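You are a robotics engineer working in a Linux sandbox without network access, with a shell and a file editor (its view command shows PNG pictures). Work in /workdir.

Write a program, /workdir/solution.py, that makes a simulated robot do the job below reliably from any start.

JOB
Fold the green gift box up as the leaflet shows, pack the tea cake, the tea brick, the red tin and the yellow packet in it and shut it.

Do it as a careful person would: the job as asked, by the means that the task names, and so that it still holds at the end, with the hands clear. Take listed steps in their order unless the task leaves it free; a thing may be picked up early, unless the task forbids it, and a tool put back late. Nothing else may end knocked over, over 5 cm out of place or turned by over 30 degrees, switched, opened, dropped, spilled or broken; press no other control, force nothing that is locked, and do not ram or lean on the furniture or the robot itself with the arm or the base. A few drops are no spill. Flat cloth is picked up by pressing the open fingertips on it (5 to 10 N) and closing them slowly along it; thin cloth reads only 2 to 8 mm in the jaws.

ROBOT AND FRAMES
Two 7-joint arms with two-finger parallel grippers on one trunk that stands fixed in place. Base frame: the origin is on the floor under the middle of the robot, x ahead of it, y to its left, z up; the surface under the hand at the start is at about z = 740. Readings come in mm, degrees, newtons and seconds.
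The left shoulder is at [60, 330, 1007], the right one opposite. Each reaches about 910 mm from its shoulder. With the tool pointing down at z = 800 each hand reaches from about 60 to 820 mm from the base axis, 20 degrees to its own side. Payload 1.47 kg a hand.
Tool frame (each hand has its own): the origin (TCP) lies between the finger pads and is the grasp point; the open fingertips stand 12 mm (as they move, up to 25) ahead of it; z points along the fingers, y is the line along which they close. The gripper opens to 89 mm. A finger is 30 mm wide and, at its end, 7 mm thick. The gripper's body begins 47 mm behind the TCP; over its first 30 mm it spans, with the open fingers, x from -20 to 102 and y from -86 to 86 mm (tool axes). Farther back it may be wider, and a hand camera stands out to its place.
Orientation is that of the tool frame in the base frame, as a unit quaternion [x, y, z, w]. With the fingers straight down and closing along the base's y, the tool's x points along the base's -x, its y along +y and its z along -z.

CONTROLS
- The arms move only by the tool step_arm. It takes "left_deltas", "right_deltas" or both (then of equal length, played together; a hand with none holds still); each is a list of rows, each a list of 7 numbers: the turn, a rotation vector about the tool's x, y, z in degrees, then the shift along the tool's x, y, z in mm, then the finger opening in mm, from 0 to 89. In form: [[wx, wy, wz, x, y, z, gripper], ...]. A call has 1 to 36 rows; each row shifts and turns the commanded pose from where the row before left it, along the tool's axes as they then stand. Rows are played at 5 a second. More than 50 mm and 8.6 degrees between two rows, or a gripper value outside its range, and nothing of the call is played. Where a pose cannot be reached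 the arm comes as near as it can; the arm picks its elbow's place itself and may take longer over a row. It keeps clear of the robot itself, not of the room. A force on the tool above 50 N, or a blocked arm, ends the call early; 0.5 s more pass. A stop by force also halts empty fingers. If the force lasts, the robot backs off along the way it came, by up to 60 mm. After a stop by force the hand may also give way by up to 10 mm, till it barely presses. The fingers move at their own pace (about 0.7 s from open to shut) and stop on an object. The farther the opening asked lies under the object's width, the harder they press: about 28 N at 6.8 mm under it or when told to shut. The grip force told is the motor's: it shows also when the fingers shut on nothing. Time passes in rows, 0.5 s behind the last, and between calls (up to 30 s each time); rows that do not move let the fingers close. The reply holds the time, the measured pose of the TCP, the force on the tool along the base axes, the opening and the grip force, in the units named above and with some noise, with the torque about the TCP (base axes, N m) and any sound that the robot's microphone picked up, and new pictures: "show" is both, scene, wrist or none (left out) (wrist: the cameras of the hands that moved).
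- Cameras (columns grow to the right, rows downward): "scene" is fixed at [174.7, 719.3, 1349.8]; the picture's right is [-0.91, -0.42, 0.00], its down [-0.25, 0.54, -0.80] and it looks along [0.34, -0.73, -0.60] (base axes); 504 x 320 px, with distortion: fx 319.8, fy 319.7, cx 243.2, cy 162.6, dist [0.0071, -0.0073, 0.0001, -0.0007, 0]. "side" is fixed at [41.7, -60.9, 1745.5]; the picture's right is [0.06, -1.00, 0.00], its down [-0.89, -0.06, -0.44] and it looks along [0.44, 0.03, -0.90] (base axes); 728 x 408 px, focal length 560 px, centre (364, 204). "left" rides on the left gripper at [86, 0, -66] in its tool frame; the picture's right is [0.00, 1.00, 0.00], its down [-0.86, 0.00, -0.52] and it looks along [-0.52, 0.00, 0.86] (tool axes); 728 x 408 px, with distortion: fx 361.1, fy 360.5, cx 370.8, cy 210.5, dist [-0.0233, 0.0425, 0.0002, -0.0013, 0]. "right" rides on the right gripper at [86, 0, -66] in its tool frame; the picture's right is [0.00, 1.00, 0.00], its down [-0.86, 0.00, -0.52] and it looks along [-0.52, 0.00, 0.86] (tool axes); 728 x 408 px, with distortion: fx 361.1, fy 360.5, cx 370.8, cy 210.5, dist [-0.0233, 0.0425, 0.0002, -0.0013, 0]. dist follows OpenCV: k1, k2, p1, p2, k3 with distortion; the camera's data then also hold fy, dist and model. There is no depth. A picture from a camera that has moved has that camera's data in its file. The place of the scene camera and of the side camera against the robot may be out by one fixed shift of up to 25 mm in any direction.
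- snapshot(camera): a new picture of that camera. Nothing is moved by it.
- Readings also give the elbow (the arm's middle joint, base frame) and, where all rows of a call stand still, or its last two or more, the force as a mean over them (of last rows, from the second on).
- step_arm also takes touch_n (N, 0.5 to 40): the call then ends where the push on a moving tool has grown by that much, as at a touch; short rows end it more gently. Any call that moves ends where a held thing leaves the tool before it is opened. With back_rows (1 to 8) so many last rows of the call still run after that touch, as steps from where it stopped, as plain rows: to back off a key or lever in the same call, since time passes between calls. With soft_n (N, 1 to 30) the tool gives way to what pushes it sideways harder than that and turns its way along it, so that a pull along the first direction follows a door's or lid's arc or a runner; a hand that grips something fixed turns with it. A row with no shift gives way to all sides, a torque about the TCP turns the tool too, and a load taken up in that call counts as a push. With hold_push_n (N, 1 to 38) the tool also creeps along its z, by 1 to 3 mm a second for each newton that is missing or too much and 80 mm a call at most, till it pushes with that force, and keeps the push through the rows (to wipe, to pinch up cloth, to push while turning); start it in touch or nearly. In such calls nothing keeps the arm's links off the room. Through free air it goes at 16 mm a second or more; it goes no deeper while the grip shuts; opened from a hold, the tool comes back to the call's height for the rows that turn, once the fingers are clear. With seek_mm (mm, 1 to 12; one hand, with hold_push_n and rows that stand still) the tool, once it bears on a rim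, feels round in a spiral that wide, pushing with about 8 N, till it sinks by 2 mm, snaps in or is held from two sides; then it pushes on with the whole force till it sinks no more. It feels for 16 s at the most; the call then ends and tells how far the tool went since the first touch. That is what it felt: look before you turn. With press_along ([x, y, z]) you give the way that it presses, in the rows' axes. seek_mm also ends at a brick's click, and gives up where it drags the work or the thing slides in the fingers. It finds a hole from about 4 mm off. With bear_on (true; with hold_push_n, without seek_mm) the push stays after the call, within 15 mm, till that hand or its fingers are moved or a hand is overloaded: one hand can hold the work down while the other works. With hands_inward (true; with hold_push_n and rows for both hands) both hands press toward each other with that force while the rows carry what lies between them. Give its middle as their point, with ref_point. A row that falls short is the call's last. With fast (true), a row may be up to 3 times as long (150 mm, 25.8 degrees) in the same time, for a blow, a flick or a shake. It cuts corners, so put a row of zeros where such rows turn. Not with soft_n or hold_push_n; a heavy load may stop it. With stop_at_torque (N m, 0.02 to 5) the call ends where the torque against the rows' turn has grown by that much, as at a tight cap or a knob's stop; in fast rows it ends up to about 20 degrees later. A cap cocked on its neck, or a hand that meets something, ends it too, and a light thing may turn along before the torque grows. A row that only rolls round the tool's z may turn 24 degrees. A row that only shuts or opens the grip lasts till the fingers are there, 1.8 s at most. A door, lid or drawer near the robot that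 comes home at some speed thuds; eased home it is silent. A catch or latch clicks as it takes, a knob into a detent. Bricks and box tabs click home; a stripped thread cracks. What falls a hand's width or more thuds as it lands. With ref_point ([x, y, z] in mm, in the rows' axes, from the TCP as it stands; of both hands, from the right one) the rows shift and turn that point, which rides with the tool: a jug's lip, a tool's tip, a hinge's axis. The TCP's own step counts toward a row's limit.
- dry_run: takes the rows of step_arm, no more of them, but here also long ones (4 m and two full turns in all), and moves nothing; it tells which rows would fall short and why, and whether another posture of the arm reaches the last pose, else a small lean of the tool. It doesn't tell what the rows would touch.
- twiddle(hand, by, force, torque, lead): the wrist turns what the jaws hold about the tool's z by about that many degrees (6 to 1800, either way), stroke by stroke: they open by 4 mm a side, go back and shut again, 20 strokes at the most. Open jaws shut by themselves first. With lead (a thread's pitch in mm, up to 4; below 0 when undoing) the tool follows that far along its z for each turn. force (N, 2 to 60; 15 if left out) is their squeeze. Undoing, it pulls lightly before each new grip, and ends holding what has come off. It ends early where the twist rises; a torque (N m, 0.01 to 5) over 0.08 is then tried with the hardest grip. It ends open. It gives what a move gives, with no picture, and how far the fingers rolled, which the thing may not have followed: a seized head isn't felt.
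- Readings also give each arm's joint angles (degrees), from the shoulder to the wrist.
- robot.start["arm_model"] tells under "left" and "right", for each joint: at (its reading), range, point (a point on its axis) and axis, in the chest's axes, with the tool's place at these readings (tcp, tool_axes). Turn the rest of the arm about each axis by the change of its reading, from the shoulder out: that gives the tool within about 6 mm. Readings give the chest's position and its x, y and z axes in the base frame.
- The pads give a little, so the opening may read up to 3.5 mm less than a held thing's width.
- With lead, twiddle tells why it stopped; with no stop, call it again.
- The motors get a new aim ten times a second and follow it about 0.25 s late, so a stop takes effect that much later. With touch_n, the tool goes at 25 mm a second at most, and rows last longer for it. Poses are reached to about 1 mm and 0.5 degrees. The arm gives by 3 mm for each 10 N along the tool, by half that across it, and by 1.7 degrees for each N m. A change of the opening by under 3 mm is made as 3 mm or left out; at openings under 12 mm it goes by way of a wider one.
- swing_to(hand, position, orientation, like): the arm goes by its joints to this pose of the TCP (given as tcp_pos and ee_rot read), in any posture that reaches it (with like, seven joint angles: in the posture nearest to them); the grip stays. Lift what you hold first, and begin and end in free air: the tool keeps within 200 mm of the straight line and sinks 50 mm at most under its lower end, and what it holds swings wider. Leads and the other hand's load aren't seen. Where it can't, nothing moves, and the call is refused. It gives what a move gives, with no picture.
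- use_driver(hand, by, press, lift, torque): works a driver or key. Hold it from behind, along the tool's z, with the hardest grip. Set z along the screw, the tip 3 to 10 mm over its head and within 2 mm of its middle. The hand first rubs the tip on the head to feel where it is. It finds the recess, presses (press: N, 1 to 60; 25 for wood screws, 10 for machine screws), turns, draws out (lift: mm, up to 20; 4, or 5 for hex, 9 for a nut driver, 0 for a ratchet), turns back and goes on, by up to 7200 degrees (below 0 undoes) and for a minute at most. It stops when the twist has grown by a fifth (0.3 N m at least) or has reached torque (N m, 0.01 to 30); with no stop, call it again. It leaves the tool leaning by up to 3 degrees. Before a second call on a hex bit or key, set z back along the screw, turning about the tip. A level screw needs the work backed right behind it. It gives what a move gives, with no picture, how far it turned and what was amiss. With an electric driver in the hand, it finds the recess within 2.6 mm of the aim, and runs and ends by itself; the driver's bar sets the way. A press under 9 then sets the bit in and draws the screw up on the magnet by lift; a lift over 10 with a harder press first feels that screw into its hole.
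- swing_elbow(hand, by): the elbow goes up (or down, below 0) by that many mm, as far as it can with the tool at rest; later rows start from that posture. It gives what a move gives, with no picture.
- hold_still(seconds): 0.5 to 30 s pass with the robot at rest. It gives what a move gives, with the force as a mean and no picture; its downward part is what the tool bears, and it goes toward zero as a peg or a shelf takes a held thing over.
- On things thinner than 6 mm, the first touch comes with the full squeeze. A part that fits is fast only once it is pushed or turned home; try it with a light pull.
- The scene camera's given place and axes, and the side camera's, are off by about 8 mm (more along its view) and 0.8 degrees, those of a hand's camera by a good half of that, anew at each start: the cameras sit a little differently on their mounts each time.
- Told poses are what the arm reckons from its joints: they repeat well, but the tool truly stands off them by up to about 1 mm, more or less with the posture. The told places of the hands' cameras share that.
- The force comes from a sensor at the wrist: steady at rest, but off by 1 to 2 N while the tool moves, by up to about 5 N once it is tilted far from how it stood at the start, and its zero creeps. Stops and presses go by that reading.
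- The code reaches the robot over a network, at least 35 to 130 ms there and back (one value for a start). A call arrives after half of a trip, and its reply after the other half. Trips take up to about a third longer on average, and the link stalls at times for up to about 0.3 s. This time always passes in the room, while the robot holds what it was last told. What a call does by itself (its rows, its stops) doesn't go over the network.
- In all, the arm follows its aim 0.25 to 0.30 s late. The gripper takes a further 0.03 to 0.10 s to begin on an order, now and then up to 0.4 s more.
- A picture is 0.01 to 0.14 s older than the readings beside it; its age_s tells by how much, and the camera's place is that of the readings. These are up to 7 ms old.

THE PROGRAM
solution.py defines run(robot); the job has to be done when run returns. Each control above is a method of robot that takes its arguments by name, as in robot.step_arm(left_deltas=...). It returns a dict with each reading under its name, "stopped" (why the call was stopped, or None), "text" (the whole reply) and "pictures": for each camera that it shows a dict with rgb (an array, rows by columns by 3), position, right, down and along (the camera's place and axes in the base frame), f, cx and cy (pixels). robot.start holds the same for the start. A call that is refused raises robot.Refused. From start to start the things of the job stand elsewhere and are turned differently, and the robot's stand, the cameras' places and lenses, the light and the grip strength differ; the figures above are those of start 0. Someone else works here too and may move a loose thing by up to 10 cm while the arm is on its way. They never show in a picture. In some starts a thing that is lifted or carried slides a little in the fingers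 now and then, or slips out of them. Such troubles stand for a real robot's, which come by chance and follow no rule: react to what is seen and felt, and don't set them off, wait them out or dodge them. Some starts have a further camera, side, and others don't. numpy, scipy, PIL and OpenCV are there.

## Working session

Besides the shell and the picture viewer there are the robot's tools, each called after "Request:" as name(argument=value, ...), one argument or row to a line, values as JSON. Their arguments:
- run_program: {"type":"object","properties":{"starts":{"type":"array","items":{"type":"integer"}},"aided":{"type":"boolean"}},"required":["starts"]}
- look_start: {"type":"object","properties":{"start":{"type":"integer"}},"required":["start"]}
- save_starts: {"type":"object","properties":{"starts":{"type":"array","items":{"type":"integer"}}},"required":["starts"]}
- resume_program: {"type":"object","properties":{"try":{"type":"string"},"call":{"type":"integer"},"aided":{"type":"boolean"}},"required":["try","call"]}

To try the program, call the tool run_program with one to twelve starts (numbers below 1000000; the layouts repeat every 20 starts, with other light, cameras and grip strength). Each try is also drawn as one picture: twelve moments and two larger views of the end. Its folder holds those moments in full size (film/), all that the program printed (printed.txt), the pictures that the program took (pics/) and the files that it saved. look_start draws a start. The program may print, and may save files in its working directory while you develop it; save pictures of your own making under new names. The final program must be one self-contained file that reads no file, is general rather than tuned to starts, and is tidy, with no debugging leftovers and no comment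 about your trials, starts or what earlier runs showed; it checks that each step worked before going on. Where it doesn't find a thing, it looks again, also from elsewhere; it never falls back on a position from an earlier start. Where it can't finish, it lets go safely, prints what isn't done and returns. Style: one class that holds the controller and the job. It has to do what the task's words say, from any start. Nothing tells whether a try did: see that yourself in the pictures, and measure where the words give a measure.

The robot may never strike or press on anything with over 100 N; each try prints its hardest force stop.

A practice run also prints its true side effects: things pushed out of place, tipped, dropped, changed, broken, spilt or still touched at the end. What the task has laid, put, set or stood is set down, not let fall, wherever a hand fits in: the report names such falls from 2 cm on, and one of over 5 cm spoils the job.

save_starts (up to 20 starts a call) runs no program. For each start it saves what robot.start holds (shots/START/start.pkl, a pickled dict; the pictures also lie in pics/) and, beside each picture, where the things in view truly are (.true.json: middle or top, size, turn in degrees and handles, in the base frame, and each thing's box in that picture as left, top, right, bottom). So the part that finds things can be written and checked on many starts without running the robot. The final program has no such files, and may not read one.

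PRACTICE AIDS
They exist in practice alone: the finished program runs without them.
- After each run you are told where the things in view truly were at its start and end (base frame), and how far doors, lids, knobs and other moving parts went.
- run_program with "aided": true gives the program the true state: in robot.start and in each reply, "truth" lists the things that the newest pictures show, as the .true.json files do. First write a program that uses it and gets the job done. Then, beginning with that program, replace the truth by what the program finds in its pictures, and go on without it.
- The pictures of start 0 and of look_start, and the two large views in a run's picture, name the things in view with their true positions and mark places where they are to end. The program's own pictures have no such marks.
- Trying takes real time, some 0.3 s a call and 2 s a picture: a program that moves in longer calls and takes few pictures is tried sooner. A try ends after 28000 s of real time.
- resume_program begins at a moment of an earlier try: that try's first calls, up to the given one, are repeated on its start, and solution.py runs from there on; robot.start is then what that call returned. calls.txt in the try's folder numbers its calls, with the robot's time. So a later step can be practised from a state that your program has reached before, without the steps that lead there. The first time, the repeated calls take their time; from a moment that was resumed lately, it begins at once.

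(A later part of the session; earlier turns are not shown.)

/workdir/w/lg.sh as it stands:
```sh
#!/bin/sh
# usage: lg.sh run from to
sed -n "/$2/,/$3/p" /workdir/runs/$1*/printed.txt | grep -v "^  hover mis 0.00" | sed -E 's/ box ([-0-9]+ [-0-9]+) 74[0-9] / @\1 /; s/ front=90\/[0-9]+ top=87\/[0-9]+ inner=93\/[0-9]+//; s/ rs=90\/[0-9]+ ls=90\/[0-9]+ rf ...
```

Request:
run_program(
  starts=[62,51,68],
  aided=true,
)

```text
start 62: the program ran to its end; ended at 143 s after 86 calls; force stops 0; side effects: gift box is still touched; gift box inner is still touched; picture: runs/068_start62/film.png
truly, at the start (base frame, mm): green gift box middle [430.0, -12.0, 741.0], turned -21.0 degrees; tea cake middle [576.0, 400.0, 750.0], turned 164.0 degrees; green gift box inside top [430.0, -11.0, 743.0], turned -21.0 degrees; tea brick middle [398.0, -319.0, 749.0], turned 10.0 degrees; red tin middle [366.0, 346.0, 750.0], turned -71.0 degrees; yellow packet middle [565.0, -194.0, 750.0], turned 84.0 degrees; green gift box lid flap middle [536.0, 269.0, 741.0], turned to 0.0 degrees (shut 90.0, open 0.0); green gift box lid middle [502.0, 180.0, 741.0], turned to 0.0 degrees (shut 90.0, open 0.0); green gift box front wall middle [393.0, -111.0, 741.0], turned to -0.0 degrees (shut 90.0, open 0.0); green gift box right front ear middle [495.0, -151.0, 741.0], turned to -0.0 degrees (shut 90.0, open 0.0); green gift box wall top middle [383.0, -136.0, 741.0], turned to -0.0 degrees (shut 90.0, open 0.0); green gift box left lid wing middle [409.0, 218.0, 741.0], turned to 0.0 degrees (shut 90.0, open 0.0); green gift box inner wall middle [374.0, -161.0, 741.0], turned to 0.0 degrees (shut 90.0, open 0.0); green gift box right lid wing middle [597.0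, 148.0, 741.0], turned to 0.0 degrees (shut 90.0, open 0.0); green gift box right side middle [533.0, -51.0, 741.0], turned to 0.0 degrees (shut 90.0, open 0.0); green gift box left front ear middle [289.0, -74.0, 741.0], turned to -0.0 degrees (shut 90.0, open 0.0)
truly, at the end (base frame, mm): green gift box middle [430.0, -12.0, 741.0], turned -21.0 degrees; tea cake middle [576.0, 400.0, 750.0], turned 164.0 degrees; green gift box inside top [431.0, -11.0, 743.0], turned -21.0 degrees; tea brick middle [398.0, -319.0, 749.0], turned 10.0 degrees; yellow packet middle [565.0, -194.0, 750.0], turned 84.0 degrees; green gift box inner wall middle [392.0, -113.0, 780.0], turned to 113.8 degrees (shut 90.0, open 0.0); green gift box back wall middle [467.0, 86.0, 742.0], turned to 0.2 degrees (shut 90.0, open 0.0); green gift box wall top middle [386.0, -130.0, 766.0], turned to 8.7 degrees (shut 90.0, open 0.0); green gift box front wall middle [394.0, -108.0, 753.0], turned to 29.0 degrees (shut 90.0, open 0.0); green gift box left back ear middle [364.0, 124.0, 742.0], turned to 0.2 degrees (shut 90.0, open 0.0); green gift box left side middle [327.0, 27.0, 742.0], turned to 0.1 degrees (shut 90.0, open 0.0); green gift box right back ear middle [570.0, 47.0, 742.0], turned to 0.2 degrees (shut 90.0, open 0.0); green gift box right side middle [533.0, -51.0, 742.0], turned to 0.1 degrees (shut 90.0, open 0.0); green gift box left front ear middle [289.0, -74.0, 742.0], turned to -0.0 degrees (shut 90.0, open 0.0); green gift box right front ear middle [495.0, -152.0, 742.0], turned to -0.0 degrees (shut 90.0, open 0.0); green gift box lid middle [503.0, 180.0, 742.0], turned to -0.3 degrees (shut 90.0, open 0.0)
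truly, parts that move: green gift box lid flap turns from 90 (shut) to 0 (open) degrees: 0 at the start, 0 to 0 on the way, 0 at the end; green gift box lid turns from 90 (shut) to 0 (open) degrees: 0 at the start, -0.3 to 0 on the way, -0.3 at the end; green gift box front wall turns from 90 (shut) to 0 (open) degrees: -0 at the start, -0.2 to 54.2 on the way, 29 at the end; green gift box right front ear turns from 90 (shut) to 0 (open) degrees: -0 at the start, -0 to -0 on the way, -0 at the end; green gift box wall top turns from 90 (shut) to 0 (open) degrees: -0 at the start, -0 to 12.3 on the way, 8.7 at the end; green gift box left lid wing turns from 90 (shut) to 0 (open) degrees: 0 at the start, 0 to 0 on the way, -0 at the end; green gift box inner wall turns from 90 (shut) to 0 (open) degrees: 0 at the start, 0 to 113.8 on the way, 113.8 at the end; green gift box right lid wing turns from 90 (shut) to 0 (open) degrees: 0 at the start, 0 to 0 on the way, -0 at the end
 -0.3, -0.3])}
  look mis 0.003 vs truth -0.7 0.6 0.2 vs last -0.2 0.4 -0.0
pair 22 ('left', 22, 19, 42, 0, 1, 0)
  hover mis 0.002 vs truth -0.2 1.4 0.3 vs last 0.5 0.7 0.1
  press l [-3.6 42.9  7.9] F[-1.9  7.6 34.7] g32.5 box 430 -12 741 -21 0
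  hover mis 0.008 vs truth -0.1 0.1 -0.2 vs last 0.6 -1.5 -0.4
  preload r [   0.2 -151.9    3. ] F[  0.9 -12.6   0. ] g58.3 box 430 -13 741 -21 0
  preload r [   0.1 -151.6    3. ] F[  2.4 -14.    0. ] g58.3 box 430 -13 741 -21 0
  preload r [   0.1 -151.4    2.7] F[  1.3 -15.5   0.3] g58.7 box 430 -13 741 -21 0
  first r [  -0.3 -131.1   50.7] F[  0.2 -11.   11.3] g57.6 inner=50 front=-0 top=9 box 430 -12 741 -21 0
   laden [  0.1 -11.   11.3] [ 0.1 -0.1  0.2]
  pried r [   0.4 -160.3   26.7] F[ 0.1 -0.1  0.2] g56.0 front=0 top=0 inner=23 box 430 -12 741 -21 0
  e r [   0.4 -166.5   10.9] F[ 0.4 -0.   0.1] g40.1 front=0 top=0 inner=23 box 430 -12 741 -21 0
  e r [   0.9 -155.7    8.6] F[ 0.3 -0.1  0.1] g40.1 front=0 top=0 inner=23 box 430 -12 741 -21 0
  e r [   0.3 -151.8   17.1] F[-0.  -2.5  0.6] g40.5 front=2 top=2 inner=28 box 430 -12 741 -21 0
  e r [   0.4 -145.9   28.4] F[-0.5 -2.9  0.3] g40.5 front=6 top=5 inner=33 box 430 -12 741 -21 0
  e r [   0.5 -133.9   45.5] F[ 0.7 -1.5 -1. ] g40.5 front=15 top=8 inner=38 box 430 -12 741 -21 0
  e r [   0.2 -111.9   67.2] F[ 0.3 -2.2 -0.3] g40.5 front=33 top=10 inner=42 box 430 -12 741 -21 0
  e r [  0.1 -84.4  80.9] F[-1.1 -2.4  1.1] g40.5 front=54 top=10 inner=42 box 430 -12 741 -21 0
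  e r [  0.9 -85.3  73.4] F[ 0.3 -2.   1.1] g46.0 front=53 top=9 inner=41 box 430 -12 741 -21 0
  e r [  0.8 -85.8  44.2] F[ 0.3 -3.3  4.2] g46.4 front=33 top=12 inner=100 box 430 -12 741 -21 0
  e r [  0.8 -69.4  49.7] F[ 0.7 -3.6  3.7] g46.4 front=52 top=12 inner=105 box 430 -12 741 -21 0
  e r [  0.8 -69.1  49.9] F[ 0.6 -3.4  3.4] g46.4 front=52 top=11 inner=105 box 430 -12 741 -21 0
  e r [  1.  -74.9  49.5] F[ 0.7 -2.5  3.2] g34.8 front=49 top=10 inner=108 box 430 -12 741 -21 0
  e r [  0.6 -79.4  49.9] F[ 0.1 -2.4  2.4] g24.3 front=48 top=9 inner=108 box 430 -12 741 -21 0
  e r [  0.6 -84.3  50. ] F[ 0.3 -1.7  2.6] g13.1 front=43 top=8 inner=110 box 430 -12 741 -21 0
  e r [  0.5 -91.4  49.6] F[ 0.6 -3.8  3.4] g7.2 front=32 top=8 inner=110 box 430 -12 741 -21 0
  e r [  0.5 -91.3  49.7] F[ 0.5 -3.6  3.3] g6.8 front=32 top=8 inner=110 box 430 -12 741 -21 0
  e r [  0.6 -91.   49.8] F[ 0.6 -3.   3.4] g6.1 front=30 top=9 inner=113 box 430 -12 741 -21 0
end t=143 cpu=36 11:13:30

start 51: the program ran to its end; ended at 222 s after 129 calls; force stops 1, the hardest at 50 N; side effects: gift box is still touched; gift box roll is still touched; gift box inner is still touched; picture: runs/068_start51/film.png
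truly, at the start (base frame, mm): green gift box middle [640.0, 15.0, 741.0], turned -173.0 degrees; tea cake middle [526.0, 300.0, 750.0], turned 72.0 degrees; green gift box inside top [640.0, 13.0, 743.0], turned -173.0 degrees; tea brick middle [518.0, -480.0, 749.0], turned 9.0 degrees; red tin middle [731.0, 247.0, 750.0], turned 117.0 degrees; yellow packet middle [468.0, -387.0, 750.0], turned 143.0 degrees; green gift box right front ear middle [518.0, 108.0, 741.0], turned to -0.0 degrees (shut 90.0, open 0.0); green gift box right side middle [531.0, 2.0, 741.0], turned to 0.0 degrees (shut 90.0, open 0.0); green gift box wall top middle [624.0, 146.0, 741.0], turned to -0.0 degrees (shut 90.0, open 0.0); green gift box front wall middle [627.0, 120.0, 741.0], turned to -0.0 degrees (shut 90.0, open 0.0); green gift box inner wall middle [621.0, 173.0, 741.0], turned to 0.0 degrees (shut 90.0, open 0.0); green gift box right lid wing middle [566.0, -204.0, 741.0], turned to 0.0 degrees (shut 90.0, open 0.0); green gift box right back ear middle [544.0, -102.0, 741.0], turned to 0.0 degrees (shut 90.0, open 0.0); green gift box lid middle [665.0, -189.0, 741.0], turned to 0.0 degrees (shut 90.0, open 0.0); green gift box back wall middle [653.0, -89.0, 741.0], turned to -0.0 degrees (shut 90.0, open 0.0); green gift box left front ear middle [736.0, 135.0, 741.0], turned to -0.0 degrees (shut 90.0, open 0.0)
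truly, at the end (base frame, mm): green gift box middle [538.0, 34.0, 741.0], turned -175.0 degrees; green gift box inside top [538.0, 32.0, 743.0], turned -175.0 degrees; tea brick middle [518.0, -480.0, 749.0], turned 9.0 degrees; red tin middle [731.0, 247.0, 750.0], turned 117.0 degrees; yellow packet middle [468.0, -387.0, 750.0], turned 143.0 degrees; green gift box inner wall middle [530.0, 124.0, 818.0], turned to 8.9 degrees (shut 90.0, open 0.0); green gift box wall top middle [530.0, 124.0, 791.0], turned to 3.1 degrees (shut 90.0, open 0.0); green gift box front wall middle [531.0, 119.0, 765.0], turned to 79.1 degrees (shut 90.0, open 0.0); green gift box back wall middle [548.0, -71.0, 741.0], turned to 0.2 degrees (shut 90.0, open 0.0); green gift box right back ear middle [438.0, -81.0, 742.0], turned to 0.2 degrees (shut 90.0, open 0.0); green gift box right side middle [429.0, 24.0, 742.0], turned to 0.2 degrees (shut 90.0, open 0.0); green gift box left back ear middle [657.0, -61.0, 742.0], turned to 0.2 degrees (shut 90.0, open 0.0); green gift box left front ear middle [638.0, 150.0, 742.0], turned to 0.0 degrees (shut 90.0, open 0.0); green gift box left side middle [648.0, 43.0, 742.0], turned to 0.1 degrees (shut 90.0, open 0.0); green gift box right front ear middle [419.0, 131.0, 742.0], turned to 0.0 degrees (shut 90.0, open 0.0); green gift box lid middle [557.0, -171.0, 742.0], turned to -0.2 degrees (shut 90.0, open 0.0)
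truly, parts that move: green gift box right front ear turns from 90 (shut) to 0 (open) degrees: -0 at the start, -0 to -0 on the way, 0 at the end; green gift box right side turns from 90 (shut) to 0 (open) degrees: 0 at the start, 0 to 0.2 on the way, 0.2 at the end; green gift box wall top turns from 90 (shut) to 0 (open) degrees: -0 at the start, -0 to 11.2 on the way, 3.1 at the end; green gift box front wall turns from 90 (shut) to 0 (open) degrees: -0 at the start, -0.2 to 79.5 on the way, 79.1 at the end; green gift box inner wall turns from 90 (shut) to 0 (open) degrees: 0 at the start, 0 to 44.4 on the way, 8.9 at the end; green gift box right lid wing turns from 90 (shut) to 0 (open) degrees: 0 at the start, 0 to 0.7 on the way, 0.7 at the end; green gift box right back ear turns from 90 (shut) to 0 (open) degrees: 0 at the start, 0 to 0.2 on the way, 0.2 at the end; green gift box lid turns from 90 (shut) to 0 (open) degrees: 0 at the start, -0.2 to 0 on the way, -0.2 at the end
 box 539 33 741 -175 0
  look mis 0.002 vs truth -0.8 -0.0 0.2 vs last 15.0 -11.0 -1.0
pair 26 ('right', 22, 23, 42, 0, 1, 0)
  hover mis 0.005 vs truth -1.0 -1.5 0.2 vs last -0.2 -1.5 -0.0
  press r [ 2.4 44.4  8.9] F[ 1.7  9.2 35.8] g33.2 box 538 33 741 -175 0
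  hover mis 0.006 vs truth 0.5 1.2 -0.5 vs last 1.3 2.2 -0.7
  preload l [   0.1 -148.9    2.8] F[ -3.  -12.1   2.5] g58.3 box 538 34 741 -175 0
  preload l [   0.1 -148.8    2.8] F[ -4.1 -13.2   1.6] g58.9 box 538 34 741 -175 0
  preload l [   0.  -148.6    2.7] F[ -2.  -14.6   2.1] g58.9 box 538 34 741 -175 0
  first l [   0.  -131.6   48.3] F[ -1.4 -12.4  10.6] g58.9 inner=43 front=-0 top=11 box 538 34 741 -175 0
   laden [ -1.5 -12.2  11. ] [-0.6  0.1  0.1]
  pried l [  -1.  -158.8   26.6] F[-0.6  0.1  0.1] g56.4 front=1 top=1 inner=20 box 538 34 741 -175 0
  e l [  -1.2 -166.    10.2] F[-0.8 -0.2 -0.2] g40.3 front=1 top=1 inner=20 box 538 34 741 -175 0
  e l [  -0.2 -155.4    8.4] F[-0.9 -0.5 -0.1] g40.3 front=1 top=1 inner=20 box 538 34 741 -175 0
  e l [  -0.7 -151.7   15.8] F[-0.1 -2.6 -0.3] g40.9 front=2 top=2 inner=23 box 538 34 741 -175 0
  e l [  -0.7 -146.1   27.7] F[-0.4 -2.8  0.1] g40.9 front=6 top=6 inner=29 box 538 34 741 -175 0
  e l [  -0.8 -134.6   45.4] F[-0.8 -2.2 -0.4] g40.9 front=14 top=9 inner=35 box 538 34 741 -175 0
  e l [  -1.  -112.4   66.7] F[-1.6 -2.5 -0.4] g40.9 front=31 top=11 inner=38 box 538 34 741 -175 0
  e l [ -1.1 -83.9  81.9] F[-1.  -2.7  2.3] g40.9 front=54 top=11 inner=39 box 538 34 741 -175 0
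  e l [ -0.7 -84.7  73.7] F[-1.  -2.3  2.3] g46.5 front=52 top=10 inner=37 box 538 34 741 -175 0
  e l [ -1.3 -85.6  43.5] F[-0.9 -3.5  3.4] g46.8 front=58 top=5 inner=26 box 538 34 741 -175 0
  e l [ -0.9 -68.4  48.4] F[-1.8 -2.6  1.2] g46.5 front=79 top=3 inner=20 box 538 34 741 -175 0
  e l [ -0.9 -68.2  48.5] F[-1.6 -2.7  1.3] g46.5 front=79 top=3 inner=20 box 538 34 741 -175 0
  e l [ -0.3 -73.9  48. ] F[-0.  -1.5 -1. ] g34.4 front=79 top=3 inner=20 box 538 34 741 -175 0
  e l [ -1.2 -78.9  48.2] F[-1.1 -1.1 -0.9] g23.6 front=79 top=3 inner=20 box 538 34 741 -175 0
  e l [ -0.9 -83.6  48.3] F[-2.1 -1.4 -0.5] g13.9 front=79 top=2 inner=20 box 538 34 741 -175 0
  e l [ -0.7 -89.4  48.3] F[ 0.1 -0.7 -0.3] g3.7 front=79 top=3 inner=9 box 538 34 741 -175 0
  e l [ -0.7 -89.4  48.3] F[-0.4 -1.   0.1] g3.7 front=79 top=3 inner=9 box 538 34 741 -175 0
  e l [ -0.8 -89.4  48.3] F[ 0.5 -1.1  2.3] g3.7 front=79 top=3 inner=9 box 538 34 741 -175 0
end t=222 cpu=45 11:14:29

start 68: the program ran to its end; ended at 243 s after 142 calls; force stops 0; side effects: gift box is still touched; gift box roll is still touched; gift box inner is still touched; picture: runs/068_start68/film.png
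truly, at the start (base frame, mm): green gift box middle [556.0, -13.0, 741.0], turned -157.0 degrees; tea cake middle [576.0, 281.0, 750.0], turned -103.0 degrees; green gift box inside top [557.0, -15.0, 743.0], turned -157.0 degrees; tea brick middle [406.0, -433.0, 749.0], turned 12.0 degrees; red tin middle [492.0, 455.0, 750.0], turned -151.0 degrees; yellow packet middle [382.0, -152.0, 750.0], turned 114.0 degrees; green gift box right back ear middle [496.0, -153.0, 741.0], turned to 0.0 degrees (shut 90.0, open 0.0); green gift box inner wall middle [494.0, 133.0, 741.0], turned to 0.0 degrees (shut 90.0, open 0.0); green gift box wall top middle [504.0, 108.0, 741.0], turned to -0.0 degrees (shut 90.0, open 0.0); green gift box right side middle [455.0, -56.0, 741.0], turned to 0.0 degrees (shut 90.0, open 0.0); green gift box front wall middle [515.0, 84.0, 741.0], turned to -0.0 degrees (shut 90.0, open 0.0); green gift box right front ear middle [413.0, 42.0, 741.0], turned to -0.0 degrees (shut 90.0, open 0.0); green gift box right lid wing middle [546.0, -244.0, 741.0], turned to 0.0 degrees (shut 90.0, open 0.0); green gift box back wall middle [598.0, -110.0, 741.0], turned to -0.0 degrees (shut 90.0, open 0.0); green gift box left front ear middle [615.0, 129.0, 741.0], turned to -0.0 degrees (shut 90.0, open 0.0); green gift box lid middle [637.0, -202.0, 741.0], turned to 0.0 degrees (shut 90.0, open 0.0)
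truly, at the end (base frame, mm): green gift box middle [512.0, -30.0, 741.0], turned -157.0 degrees; tea cake middle [576.0, 281.0, 750.0], turned -103.0 degrees; green gift box inside top [512.0, -32.0, 743.0], turned -157.0 degrees; tea brick middle [406.0, -433.0, 749.0], turned 12.0 degrees; red tin middle [492.0, 455.0, 750.0], turned -151.0 degrees; yellow packet middle [370.0, -242.0, 750.0], turned 114.0 degrees; green gift box inner wall middle [476.0, 53.0, 818.0], turned to 8.7 degrees (shut 90.0, open 0.0); green gift box wall top middle [476.0, 53.0, 791.0], turned to 2.4 degrees (shut 90.0, open 0.0); green gift box front wall middle [478.0, 49.0, 765.0], turned to 80.2 degrees (shut 90.0, open 0.0); green gift box back wall middle [553.0, -127.0, 741.0], turned to 0.2 degrees (shut 90.0, open 0.0); green gift box right back ear middle [451.0, -169.0, 742.0], turned to 0.2 degrees (shut 90.0, open 0.0); green gift box right side middle [410.0, -73.0, 742.0], turned to 0.2 degrees (shut 90.0, open 0.0); green gift box left back ear middle [654.0, -84.0, 742.0], turned to 0.2 degrees (shut 90.0, open 0.0); green gift box left side middle [613.0, 13.0, 742.0], turned to 0.1 degrees (shut 90.0, open 0.0); green gift box left front ear middle [571.0, 112.0, 742.0], turned to 0.0 degrees (shut 90.0, open 0.0); green gift box right front ear middle [368.0, 26.0, 742.0], turned to 0.0 degrees (shut 90.0, open 0.0)
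truly, parts that move: green gift box right back ear turns from 90 (shut) to 0 (open) degrees: 0 at the start, 0 to 0.2 on the way, 0.2 at the end; green gift box inner wall turns from 90 (shut) to 0 (open) degrees: 0 at the start, 0 to 45.7 on the way, 8.7 at the end; green gift box wall top turns from 90 (shut) to 0 (open) degrees: -0 at the start, -0 to 10.7 on the way, 2.4 at the end; green gift box right side turns from 90 (shut) to 0 (open) degrees: 0 at the start, 0 to 0.2 on the way, 0.2 at the end; green gift box front wall turns from 90 (shut) to 0 (open) degrees: -0 at the start, -0.2 to 80.2 on the way, 80.2 at the end; green gift box right front ear turns from 90 (shut) to 0 (open) degrees: -0 at the start, -0 to -0 on the way, 0 at the end; green gift box right lid wing turns from 90 (shut) to 0 (open) degrees: 0 at the start, 0 to 0.4 on the way, 0.4 at the end; green gift box back wall turns from 90 (shut) to 0 (open) degrees: -0 at the start, -0 to 0.2 on the way, 0.2 at the end
41 -157 0
  look mis 0.002 vs truth -0.7 0.3 -0.0 vs last 4.3 -0.0 -0.0
pair 26 ('right', 22, 22, 42, 0, 1, 0)
  hover mis 0.003 vs truth -0.2 -1.8 -0.4 vs last 0.4 -2.1 -0.4
  press r [ 2.3 43.6  8.8] F[ 2.8  8.7 37.7] g32.7 box 512 -30 741 -157 0
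  hover mis 0.008 vs truth -3.2 1.9 -0.5 vs last -2.5 1.6 -0.5
  preload l [   0.4 -150.6    2.7] F[ -3.5 -10.3   1.4] g57.8 box 511 -30 741 -157 0
  preload l [   0.5 -150.4    2.5] F[ -2.7 -13.    1.1] g58.1 box 511 -30 741 -157 0
  preload l [   0.4 -150.2    2.4] F[ -2.2 -14.3   1.7] g58.4 box 511 -30 741 -157 0
  first l [   0.6 -132.8   48.2] F[  0.1 -13.1  11.7] g58.4 inner=44 front=-0 top=10 box 512 -30 741 -157 0
   laden [  0.  -13.   12.3] [0.3 0.1 0. ]
  pried l [   0.  -158.5   25.7] F[0.3 0.1 0. ] g55.4 front=1 top=1 inner=20 box 512 -30 741 -157 0
  e l [  -0.1 -167.3   10.1] F[0.  0.1 0.2] g39.6 front=1 top=1 inner=20 box 512 -30 741 -157 0
  e l [  -0.6 -155.1    8.6] F[ 0.2 -0.3  0. ] g39.6 front=1 top=1 inner=20 box 512 -30 741 -157 0
  e l [  -0.1 -152.6   16.1] F[ 0.7 -3.   0.5] g39.9 front=2 top=2 inner=24 box 512 -30 741 -157 0
  e l [  -0.1 -146.7   27.6] F[ 0.6 -2.5  0.4] g39.9 front=6 top=5 inner=30 box 512 -30 741 -157 0
  e l [  -0.1 -134.9   44.5] F[ 0.1 -2.  -0.8] g39.9 front=14 top=9 inner=36 box 512 -30 741 -157 0
  e l [  -0.5 -112.1   66.6] F[ 0.4 -2.6 -0.1] g39.9 front=32 top=11 inner=38 box 512 -30 741 -157 0
  e l [ -0.9 -84.8  80.9] F[-0.9 -2.4  1.3] g39.9 front=55 top=10 inner=38 box 512 -30 741 -157 0
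  e l [ -0.8 -85.   72.7] F[-0.3 -2.5  2. ] g46.5 front=55 top=9 inner=36 box 512 -30 741 -157 0
  e l [ -0.7 -86.1  42.3] F[ 0.2 -3.2  1.9] g46.9 front=59 top=5 inner=26 box 512 -30 741 -157 0
  e l [ -0.7 -69.9  48. ] F[-0.3 -3.2  1.7] g46.9 front=78 top=3 inner=21 box 512 -30 741 -157 0
  e l [ -0.7 -69.1  47.9] F[-0.6 -2.8  1.3] g46.5 front=79 top=3 inner=21 box 512 -30 741 -157 0
  e l [ -0.  -74.5  47.8] F[ 0.7 -1.7 -0.8] g34.0 front=80 top=3 inner=21 box 512 -30 741 -157 0
  e l [ -0.5 -79.4  47.4] F[ 0.1 -2.  -1.2] g24.1 front=80 top=2 inner=21 box 512 -30 741 -157 0
  e l [ -0.8 -84.1  48. ] F[ 0.8 -1.3  0. ] g14.5 front=80 top=2 inner=21 box 512 -30 741 -157 0
  e l [ -0.7 -89.7  48.2] F[-1.6 -1.3  0.5] g3.6 front=80 top=2 inner=9 box 512 -30 741 -157 0
  e l [ -0.7 -89.7  48.2] F[-2.  -1.1  0.7] g3.6 front=80 top=2 inner=9 box 512 -30 741 -157 0
  e l [ -0.7 -89.7  48.2] F[-2.4 -1.4  1.4] g3.6 front=80 top=2 inner=9 box 512 -30 741 -157 0
end t=243 cpu=48 11:14:48
```

```bash
cd /workdir; w/lg.sh 067_start47 "== raise the right wing" "end t" | grep -v "^  *\(tea\|red\|yellow\)" | head -120
```

```text
== raise the right wing t=524 cpu=79
pair 17 ('left', 21, 16, 48, 1, 1, 0)
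 press l [-10.4 176.3 6.9] F[-5.1 -1.1 35.1] g66.0 @530 159 172 0
 preload r [ 95.5 243.8 2. ] F[13.1 -2.3 3.4] g50.0 @529 159 173 0
 preload r [ 94.9 244.5 2.2] F[13.9 -2. 2.2] g50.3 @529 159 173 0
 preload r [ 94.7 244.5 2.1] F[15.1 -1.1 2.7] g50.3 @529 159 173 0
 first r [ 74.3 246.7 32.1] F[ 0.5 -0.1 0.4] g50.3 rw=0 @528 159 173 0
 laden [-0.1 0.1 0.4] [-0.1 -0.2 0.1]
 preload r [ 94.1 243.2 2.3] F[11.8 -3.5 1.8] g48.8 @528 159 173 0
 preload r [ 93.5 243.8 2.4] F[14.1 -3.3 3.1] g49.1 @528 158 173 0
 preload r [ 93.2 243.7 2.2] F[16.3 -2.1 4.6] g50.0 @528 158 173 0
 first r [ 71.3 247.2 31.7] F[-0. 0.1 0.1] g51.2 rw=0 @526 158 175 0
 laden [0.1 0.2 0.1] [-0.2 -0.1 -0.3]
 preload r [ 89.6 245.3 2.5] F[ 4.6 -1.6 1.4] g47.9 @526 158 175 0
 preload r [ 89. 245.1 2.2] F[10. -1.2 2.8] g49.1 @526 158 175 0
 preload r [ 88.3 245.1 1.9] F[15.8 -0.3 5.5] g50.0 @526 158 175 0
 first r [ 66.6 246.6 30.8] F[0.2 0.2 0.3] g51.2 rw=4 @523 157 177 0
 laden [0.3 0.1 0.2] [-0.4 0.1 -0.3]
Trouble while trying to raise the right wing: the right wing slips off the finger.
 look mis 0.004 vs truth 1.2 2.1 -0.3 vs last -6.6 -1.4 4.3 rbe=95/95 lbe=91/91 rw=-1/4
== raise the right wing t=617 cpu=91
pair 19 ('left', 22, 22, 45, 1, 1, 1)
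 press l [-10.3 176.2 7.2] F[-3.2 -0.8 35.8] g66.0 @523 158 177 0
 preload r [ 95.5 243.2 2.1] F[13. -2.4 1.8] g49.6 @523 157 177 0
 preload r [ 95.3 243.2 2. ] F[13.8 -1.5 2.9] g50.0 @523 157 177 0
 preload r [ 94.8 243.6 1.9] F[15.2 -1.9 3.3] g50.0 @523 157 177 0
 first r [ 78.3 245.2 31.1] F[ 8.3 -0.1 2.3] g52.4 rw=50 @522 157 178 0
 laden [ 7.8 -0.3 2.1] [0. 0. 0.3]
 second r [ 49.9 243.2 22.4] F[ 4.3 -0.4 1.5] g18.0 rw=135 @522 157 178 0
 look mis 0.003 vs truth 1.7 2.5 -0.1 vs last -0.5 -0.6 1.1 rbe=94/95 lbe=91/91 rw=80/80
== raise the left wing t=707 cpu=103
pair 27 ('left', 24, 24, 36, 0, 1, 0)
 press l [ 32.3 216.2 8.1] F[ 7.1 -0.3 36.9] g65.3 @522 157 178 0
 preload r [-95.2 218.1 2. ] F[-12.5 1.6 6. ] g49.1 @522 157 178 0
 preload r [-94.9 218.1 1.9] F[-14.8 1.4 5.1] g49.6 @522 157 178 0
 first r [-81.5 218. 32. ] F[-15.2 1.1 8.1] g53.6 lw=45 @522 157 178 0
 laden [-14.8 1.1 8. ] [-0.1 -0.1 0.1]
 second r [-50.5 218.4 22.8] F[-4.4 0.1 1.7] g18.0 lw=141 @522 157 178 0
 look mis 0.004 vs truth 1.1 2.5 0.1 vs last -0.6 -0.0 0.2 rbe=95/95 lbe=91/91 rw=81/80 lw=84/141
== raise the tuck t=782 cpu=112
pair 25 ('left', 22, 25, 39, 0, 1, 0)
 press l [ 2.9 168.1 7.2] F[ 1.8 -8.5 36.7] g66.0 @522 157 178 0
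 preload r [ 0. 297.5 1.5] F[-1.6 15.8 4.5] g50.8 @522 157 178 0
 first r [ 1.1 281. 35.2] F[ 0.3 13.1 9.8] g54.4 tuck=51 @522 157 178 0
 laden [-0.2 12.7 9.8] [0. 0. 0.]
 second r [ 1.3 249.8 23.3] F[-1.6 2.3 2. ] g16.8 tuck=144 @522 157 178 0
 look mis 0.005 vs truth 1.0 3.1 -0.3 vs last -0.1 0.6 -0.3 tuck=82/85 rbe=94/95 lbe=90/91 rw=80/80 lw=84/84
== pack the tea cake t=859 cpu=120
 grip l [ 103. -360.9 2.9] F[ 0. 0. -0.6] g55.6 @522 157 178 0
 down l [-36.1 -31.3 4.1] F[ 0.2 -0.2 0.1] g55.6 @522 157 178 0
 look mis 0.005 vs truth 1.4 3.2 -0.4 vs last 0.4 0.1 -0.1 tuck=82/85 rbe=94/95 lbe=90/91 rw=81/80 lw=84/84
== pack the tea brick t=897 cpu=127
 grip r [-177.9 316. 3.3] F[ 0.1 0. -0.3] g42.0 @522 157 178 0
 down r [ 37. -30.5 5.1] F[0.6 0.3 3.1] g42.0 @522 157 178 0
 look mis 0.005 vs truth 1.1 2.5 -0.3 vs last -0.3 -0.7 0.1 tuck=83/85 rbe=95/95 lbe=91/91 rw=80/80 lw=84/84
== pack the red tin t=943 cpu=135
 grip l [ -61.7 -257.6 3.9] F[ 0.2 -0.1 -0.2] g52.4 @522 157 178 0
 down l [-35.1 37.3 5.1] F[ 0.2 -0.2 1. ] g52.4 @522 157 178 0
 look mis 0.005 vs truth 1.2 2.9 -0.5 vs last 0.1 0.4 -0.2 tuck=83/85 rbe=94/95 lbe=91/91 rw=81/80 lw=84/84
== pack the yellow packet t=981 cpu=141
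 grip l [183.7 299.5 3.5] F[ 0. -0.3 -0.2] g49.6 @522 157 178 0
 down l [36.8 39. 5.3] F[ 0.2 -0.5 1.6] g49.6 @522 157 178 0
 look mis 0.005 vs truth 1.2 2.9 -0.3 vs last 0.0 0.0 0.2 tuck=82/85 rbe=94/95 lbe=91/91 rw=81/80 lw=84/84
== lift the lid t=1020 cpu=148
pair 28 ('left', 24, 24, 39, 0, 0, 0)
 press l [ 1.4 -85.5 45.9] F[ 1.8 -0.4 19. ] g36.7 @522 157 178 0
 pinch r [ 83.4 212.6 19.5] F[ 1. -1. 0.3] g2.7 l [ 1.4 -85.6 45.8] F[ 1.6 -0.5 18.6] g36.7 lid=-0 tuck=85 @522 157 178 0
 lift r [ 82.4 134.4 125.3] F[ 1.9 2.1 -0.2] g2.7 l [ 1. -86.3 45.5] F[ 1.4 -1.3 18.5] g36.7 lid=2 tuck=85 @522 156 177 2
 look mis 0.005 vs truth 1.3 2.5 -0.4 vs last 1.1 -1.4 -0.1 back=18/0 lid=2/-1 tuck=83/85 rbe=96/95 lbe=92/91 rw=80/80 lw=82/84
== shut the lid t=1062 cpu=156
pair 28 ('left', 22, 24, 63, 0, 0, 0)
 press l [ 1.1 -85.1 46.7] F[ 0.6 0.9 19.7] g37.2 @523 156 178 0
 spread r [-58.8 34.9 36. ] F[-0.1 -0. -0.2] g0.0 rs=89 ls=89 @524 156 178 0
 look mis 0.005 vs truth 2.0 2.9 0.3 vs last 1.7 0.3 0.7 back=17/21 lid=3/-1 tuck=83/85 rbe=95/95 lbe=91/91 rw=80/80 lw=82/84
pair 28 ('left', 22, 22, 68, 0, 0, 0)
 press l [ 1. -85.5 46. ] F[ 1.9 -0.3 16.7] g37.2 @524 156 178 0
 hover mis 0.022 vs truth 4.2 3.7 -1.3 vs last 3.2 0.8 -1.6
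 caught r [ -2.5 14.8 129.2] F[0.1 2.7 2. ] g35.5 back=91 lid=42 tuck=85 rw=80 lw=84 @526 158 179 1
Trouble while trying to shut the lid: the lid's wings catch on the sides.
 look mis 0.007 vs truth 2.3 2.7 0.3 vs last 1.3 20.9 -0.1 back=35/91 lid=24/18 tuck=80/85 rbe=94/95 lbe=91/91 rw=77/79 lw=85/84
== shut the lid t=1167 cpu=173
pair 16 ('left', 22, 11, 63, 0, 0, 0)
 press l [ 1.5 -84.7 46.4] F[ 0.9 1.2 16.7] g36.4 @525 177 178 0
 spread r [-58.4 35.4 36.1] F[-0.2 0.1 0.3] g0.0 ls=89 @527 177 179 0
CUT ['reach, approached as far as the arm can: row 2 (row 2: the arm is stretched; short by 39.0 mm and 0.0 degrees)'] None
 look mis 0.008 vs truth 2.0 0.9 0.7 vs last 1.7 -1.8 1.4 back=34/41 lid=26/18 tuck=81/85 rbe=98/95 lbe=91/92 rw=76/79 lw=87/84
pair 22 ('left', 22, 24, 23, 0, 0, 0)
 press l [ 1.2 -85.3 46.8] F[-0.2 1. 16.1] g37.6 @527 177 179 0
 hover mis 0.018 vs truth 2.4 -0.5 0.4 vs last 0.4 -1.4 -0.3
 caught r [ -2.5 15.7 128.1] F[-0.1 2.9 1. ] g35.5 back=91 lid=42 tuck=85 rw=79 lw=84 @528 178 180 1
Trouble while trying to shut the lid: the lid's wings catch on the sides.
 look mis 0.009 vs truth 2.2 2.2 0.0 vs last 0.2 10.2 0.3 back=39/91 lid=22/19 tuck=84/85 rbe=96/95 lbe=91/92 rw=75/79 lw=88/84
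== shut the lid t=1274 cpu=190
pair -6 ('left', 22, -9, 63, 0, 0, 0)
 press l [ 1. -85.9 46.2] F[ 1.1 -0. 17.1] g36.7 @527 186 180 0
 hover mis 0.014 vs truth 3.1 5.1 -0.9 vs last 0.9 2.9 -0.9
CUT ['each, approached as far as the arm can: row 24 (row 24: the arm is stretched; short by 4.0 mm and 0.0 degrees)'] None
 spread r [-69.1 34.7 36.4] F[ 2.8 -0.7 -0.1] g0.0 rs=89 ls=89 @527 186 180 0
CUT ['reach, approached as far as the arm can: row 3 (row 3: the arm is stretched; short by 12.0 mm and 0.0 degrees)'] None
plan left 22 False 4
CUT ['reach, approached as far as the arm can: row 1 (row 1: the arm is stretched; short by 19.0 mm and 0.0 degrees)'] None
searches 4
 look mis 0.021 vs truth 1.8 1.4 -0.2 vs last -0.3 -0.8 -0.2 back=40/41 lid=20/19 tuck=85/85 rbe=100/95 lbe=92/92 rw=77/79 lw=84/84
pair 21 ('left', 22, 20, 23, 0, 0, 0)
 press l [ 1.5 -85.5 46.7] F[ 1.8 -1.5 19.4] g36.7 @527 186 180 0
 caught r [ -1.5 15.7 127.8] F[0.5 3.1 1.4] g35.2 back=91 lid=42 tuck=85 rw=78 lw=84 @528 187 -180 1
Trouble while trying to shut the lid: the lid's wings catch on the sides.
 look mis 0.008 vs truth 2.0 2.4 0.2 vs last 0.1 8.0 0.5 back=37/91 lid=25/19 tuck=81/85 rbe=96/95 lbe=90/92 rw=75/78 lw=87/84
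== shut the lid t=1394 cpu=238
pair -99 None
Trouble while trying to shut the lid: the arms don't reach the places for the next step together.
 look mis 0.008 vs truth 2.1 2.1 -0.0 vs last 0.2 -0.3 -0.2 back=38/91 lid=24/19 tuck=82/85 rbe=93/95 lbe=91/92 rw=75/78 lw=87/84
== shut the lid t=1404 cpu=245
pair -99 None
Trouble while trying to shut the lid: the arms don't reach the places for the next step together.
 look mis 0.008 vs truth 2.2 2.0 0.0 vs last 0.0 -0.1 0.0 back=37/91 lid=25/19 tuck=82/85 rbe=93/95 lbe=91/92 rw=75/78 lw=86/84
Giving up: could not shut the lid. Not done: shut the lid.
end t=1427 cpu=252 11:07:20
```

```bash
cd /workdir; for s in 49 50; do w/lg.sh 067_start$s "== lift the lid" "end t" | grep -v "^  *\(tea\|red\|yellow\)"; done; grep -hE "second .*(rw|lw|tuck)=" runs/06[2-7]_*/printed.txt | sed -E 's/ box.*//; s/  +/ /g' ; for f in runs/06[27]_*/printed.txt; do echo $f; awk '/^== raise/{n=$4" "$5} /^pair/{p=$0} /^  first/{ if (n!="" && $0!~/inner/) print "  ", n, p, $(NF-6)} /^== (turn|lock)/{n=""}' $f | sed -E "s/t=[0-9]+//; s/pair//" | tr -s ' ' | paste -sd'|' ; done
```

```text
== lift the lid t=1086 cpu=161
pair 25 ('left', 22, 21, 43, 0, 0, 0)
 press l [ 0.8 -85.2 47.1] F[ 0.8 0.8 16.5] g36.4 @516 136 170 0
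 pinch r [ 82.7 213.7 19.8] F[ 0.7 -0.4 0.1] g2.8 l [ 0.7 -85.6 46.9] F[ 0.7 -0.5 15.1] g36.4 lid=0 tuck=86 @516 136 170 0
 lift r [ 82.7 133.9 124.2] F[0.5 2.7 0. ] g3.2 l [ 0.8 -86.7 46.4] F[-0.2 -1.2 13.8] g36.4 lid=3 tuck=86 @516 136 170 0
 look mis 0.004 vs truth 1.4 0.2 0.0 vs last 0.4 0.3 0.0 back=24/0 lid=-4/-0 tuck=85/86 rbe=93/92 lbe=90/90 rw=80/82 lw=87/86
== shut the lid t=1131 cpu=170
pair 28 ('left', 22, 24, 63, 0, 0, 0)
 press l [ 1.5 -85.3 47.1] F[ 1.3 0.3 16.5] g36.8 @516 137 170 0
 spread r [-58.4 35.4 35.6] F[-0.2 0.1 0.1] g0.0 rs=89 ls=89 @518 136 171 0
 look mis 0.004 vs truth 0.7 1.1 -0.4 vs last 1.3 -0.1 0.6 back=22/22 lid=-1/-1 tuck=85/86 rbe=93/92 lbe=90/90 rw=80/82 lw=88/86
pair 28 ('left', 22, 22, 68, 0, 0, 0)
 press l [ 1. -84.8 47.1] F[ 0.8 0.5 16.5] g36.8 @518 136 171 0
 hover mis 0.023 vs truth -2.1 1.3 0.3 vs last -2.8 0.2 0.7
 push r [ 0.8 -10.6 93.4] F[-0.2 1. 0.9] g36.0 back=90 lid=65 tuck=86 @518 136 171 0
 tuck r [ 1. -20. 70.4] F[-0.5 1.2 1.9] g36.0 l [ 0.6 -85.8 49.5] F[ 2. -2. 17.7] g36.8 lid=81 tuck=97 @518 136 171 0
 press r [ 0.6 -22.5 55.7] F[-0. 0.3 2.5] g36.4 lid=90 tuck=90 @518 136 171 0
 free r [ 1.3 -22.7 93.7] F[-0.1 -0.2 -0.3] g36.0 lid=91 tuck=90 rw=88 lw=88 rs=89 @518 136 171 0
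 look mis 0.005 vs truth 0.6 -0.1 -0.8 vs last -0.1 -1.2 -0.4 back=91/90 lid=90/91 tuck=88/90 rbe=87/92 lbe=90/90 rw=87/88 lw=88/88
The box is folded, packed and shut.
end t=1267 cpu=187 11:04:34
== lift the lid t=1083 cpu=158
pair 28 ('left', 24, 24, 39, 0, 0, 0)
 press l [ 1.5 -86. 46.3] F[ 1. -0.1 17.4] g37.2 @499 77 177 0
 pinch r [ 82.9 213.8 19. ] F[2.1 0.6 0.3] g2.8 l [ 1.1 -86.3 45.9] F[ 1.3 -1.1 17.3] g37.6 lid=-0 tuck=86 @499 77 177 0
 lift r [ 83. 134.7 124.3] F[ 1.9 3.2 -0.6] g2.8 l [ 1.3 -87.2 45.7] F[ 0.2 -0.5 16.7] g37.2 lid=2 tuck=86 @499 77 177 1
 look mis 0.004 vs truth 2.2 2.1 0.4 vs last 0.9 -1.8 0.1 back=18/-0 lid=4/-1 tuck=83/86 rbe=98/97 lbe=103/102 rw=83/83 lw=82/84
== shut the lid t=1125 cpu=166
pair 28 ('left', 22, 24, 63, 0, 0, 0)
 press l [ 1.2 -86.1 46.8] F[ 1.7 -0.6 16.8] g36.4 @499 77 177 0
 hover mis 0.010 vs truth 3.3 3.0 0.3 vs last 1.1 0.9 -0.1
 spread r [-59.1 35.1 36.2] F[-0.3 0.2 -0.5] g0.0 rs=89 ls=89 @502 76 179 0
 look mis 0.004 vs truth 2.3 2.6 -0.2 vs last 3.1 -0.5 1.4 back=18/22 lid=3/-1 tuck=84/86 rbe=97/97 lbe=103/102 rw=83/83 lw=83/84
pair 28 ('left', 22, 22, 68, 0, 0, 0)
 press l [ 1.3 -86. 46.7] F[ 2.4 -0.7 17.3] g36.8 @502 76 179 0
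 hover mis 0.034 vs truth 1.2 4.3 -0.7 vs last -0.1 1.7 -0.6
 push r [-1.4 -9.6 97.1] F[0.2 1.5 1.1] g36.0 back=91 lid=63 tuck=86 @503 76 179 0
 tuck r [ -1.7 -19.8 73.4] F[0. 0. 0.3] g36.0 l [ 1.2 -86.1 49.6] F[ 2. -2.8 20. ] g37.2 lid=79 tuck=98 @503 76 179 0
 press r [ -2.2 -21.8 58. ] F[-1. 0.8 1.8] g36.4 lid=89 tuck=91 @503 76 179 0
 free r [ -1.7 -22.3 97.3] F[-0.2 -0. 0.6] g36.0 lid=89 tuck=91 rw=88 lw=88 ls=89 @503 76 179 0
 look mis 0.007 vs truth 1.2 1.8 -0.2 vs last -0.0 -0.9 -0.1 back=91/91 lid=110/89 tuck=88/91 rbe=97/97 lbe=105/102 rw=91/88 lw=88/88
The box is folded, packed and shut.
end t=1261 cpu=184 11:04:46
 second l [ 49. 241. 21.2] F[ 3.7 -1.7 2.3] g17.6 rw=141
 second l [ 47.8 218.4 21.9] F[3.8 0.1 2.3] g18.0 rw=145
 second r [-49.6 218.9 21.3] F[-4.5 -0.1 2.7] g17.2 lw=146
 second r [ -0.5 249.1 23.8] F[-1.1 1.8 2.1] g17.6 tuck=144
 second r [ 50.4 243.3 21.7] F[ 4.2 -0.1 2.5] g17.6 rw=140
 second r [-51.3 218.6 21.5] F[-4.6 0.5 1.5] g17.3 lw=144
 second r [ 1.3 247.8 23.1] F[0.1 1.8 2.4] g17.3 tuck=145
 second l [ 44.9 217.1 10.2] F[ 0.3 -1.1 3.8] g16.8 rw=172
 second r [-50.4 219.3 20.5] F[-4.8 1.5 19.8] g18.0 lw=146
 second r [-50.2 218.3 20.5] F[-4.6 3.3 24.3] g18.0 lw=146
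 second r [-51.4 218. 20.8] F[-3.7 2.3 22.4] g17.6 lw=145
 second r [-49.9 217.6 20.5] F[-3.8 2.3 23.8] g18.4 lw=146
 second r [-50.9 218.4 20.7] F[-3.2 1.3 23.4] g18.4 lw=145
 second l [ 44.6 217.5 10.5] F[ 2.6 -0.3 3.4] g16.8 rw=171
 second r [-46. 218.2 11.2] F[-2. 0.1 4.6] g17.2 lw=170
 second r [ 49.9 243.2 22.4] F[ 4.3 -0.4 1.5] g18.0 rw=135
 second r [-50.5 218.4 22.8] F[-4.4 0.1 1.7] g18.0 lw=141
 second r [ 1.3 249.8 23.3] F[-1.6 2.3 2. ] g16.8 tuck=144
 second l [ 46.6 195. 20.6] F[4.8 1.2 1.9] g18.0 rw=137
 second r [-50.5 218.3 21.4] F[-4.1 0.6 2.4] g17.6 lw=144
 second r [ 0.3 246.5 23.7] F[-1.1 0.9 2.7] g17.2 tuck=145
 second l [ 52.9 218.7 24.5] F[4.9 0.9 1.5] g18.0 rw=140
 second r [-50.5 219.6 22.5] F[-5. 0.9 1.9] g17.6 lw=141
 second r [ 0.8 250.2 23.2] F[-0.4 2.8 1.4] g17.2 tuck=145
runs/062_start42/printed.txt
 right side 25 ('left', 24, 24, 43, 0, 1, 2) rs=44| left side 24 ('right', 23, 24, 43, 0, 1, 2) ls=46| right wing 22 ('right', 21, 22, 47, 1, 1, 0) rw=41| left wing 19 ('right', 22, 22, 31, 2, 0, 0) lw=0| left wing 19 ('right', 22, 22, 31, 2, 0, 0) lw=0| left wing 19 ('right', 22, 22, 31, 2, 0, 0) lw=0| left wing 19 ('right', 21, 22, 31, 2, 0, 0) lw=0| left wing 19 ('right', 21, 22, 31, 2, 0, 0) lw=0| left wing 19 ('right', 21, 22, 31, 2, 0, 0) lw=0| left wing 18 ('right', 20, 22, 47, 2, 1, 0) lw=44
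runs/062_start43/printed.txt
 right side 24 ('right', 23, 24, 27, 0, 1, 0) rs=43| left side 25 ('left', 24, 24, 43, 0, 1, 2) ls=44| right wing 26 ('right', 23, 24, 40, 0, 1, 0) rw=3| right wing 26 ('right', 23, 24, 40, 0, 1, 0) rw=50| left wing 27 ('left', 24, 24, 38, 0, 1, 0) lw=44| tuck 25 ('left', 22, 25, 39, 0, 1, 0) tuck=49
runs/062_start45/printed.txt
 right side 22 ('left', 22, 22, 46, 1, 1, 0) rs=0| right side 22 ('left', 22, 22, 46, 1, 1, 0) rs=40| left side 23 ('right', 22, 22, 46, 1, 1, 0) ls=42| right wing 22 ('left', 22, 22, 31, 1, 0, 0) rw=39| left wing 23 ('left', 24, 24, 25, 0, 1, 0) lw=44| tuck 25 ('left', 22, 25, 39, 0, 1, 0) tuck=50
runs/062_start48/printed.txt
 right side 24 ('left', 23, 24, 27, 0, 1, 0) rs=44| left side 24 ('right', 21, 24, 27, 0, 1, 0) ls=44| right wing 21 ('left', 21, 22, 47, 1, 1, 0) rw=0| right wing 21 ('left', 21, 22, 47, 1, 1, 0) rw=43
runs/067_start47/printed.txt
 right side 20 ('left', 22, 22, 25, 1, 1, 0) rs=39| left side 23 ('right', 22, 22, 46, 1, 1, 0) ls=42| right wing 17 ('left', 21, 16, 48, 1, 1, 0) rw=0| right wing 17 ('left', 21, 16, 48, 1, 1, 0) rw=0| right wing 17 ('left', 21, 16, 48, 1, 1, 0) rw=4| right wing 19 ('left', 22, 22, 45, 1, 1, 1) rw=50| left wing 27 ('left', 24, 24, 36, 0, 1, 0) lw=45| tuck 25 ('left', 22, 25, 39, 0, 1, 0) tuck=51
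runs/067_start49/printed.txt
 right side 22 ('left', 22, 21, 38, 1, 1, 0) rs=44| left side 23 ('right', 22, 22, 46, 1, 1, 0) ls=44| right wing 19 ('right', 18, 24, 25, 0, 0, 2) rw=0| right wing 19 ('right', 22, 22, 29, 2, 0, 0) rw=0| right wing 19 ('right', 22, 22, 29, 2, 0, 0) rw=0| right wing 19 ('right', 22, 22, 29, 2, 0, 0) rw=0| right wing 18 ('right', 22, 21, 45, 2, 1, 1) rw=0| right wing 18 ('right', 22, 21, 45, 2, 1, 1) rw=40| left wing 27 ('left', 24, 24, 41, 0, 1, 0) lw=45| tuck 26 ('left', 22, 25, 39, 0, 1, 0) tuck=51
runs/067_start50/printed.txt
 right side 22 ('left', 22, 22, 46, 1, 1, 0) rs=0| right side 22 ('left', 22, 22, 46, 1, 1, 0) rs=42| left side 25 ('right', 24, 24, 29, 0, 1, 2) ls=45| right wing 21 ('right', 23, 24, 25, 0, 0, 2) rw=42| left wing 27 ('left', 24, 24, 34, 0, 1, 0) lw=45| tuck 25 ('left', 22, 25, 39, 0, 1, 0) tuck=52
runs/067_start51/printed.txt
 right side 22 ('left', 22, 22, 46, 1, 1, 0) rs=43| left side 24 ('right', 24, 24, 27, 0, 1, 0) ls=44
runs/067_start62/printed.txt
 right side 25 ('left', 24, 24, 43, 0, 1, 2) rs=45| left side 24 ('right', 23, 24, 27, 0, 1, 0) ls=46
runs/067_start68/printed.txt
 right side 24 ('left', 23, 24, 27, 0, 1, 0) rs=45| left side 24 ('right', 21, 24, 27, 0, 1, 0) ls=43
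```

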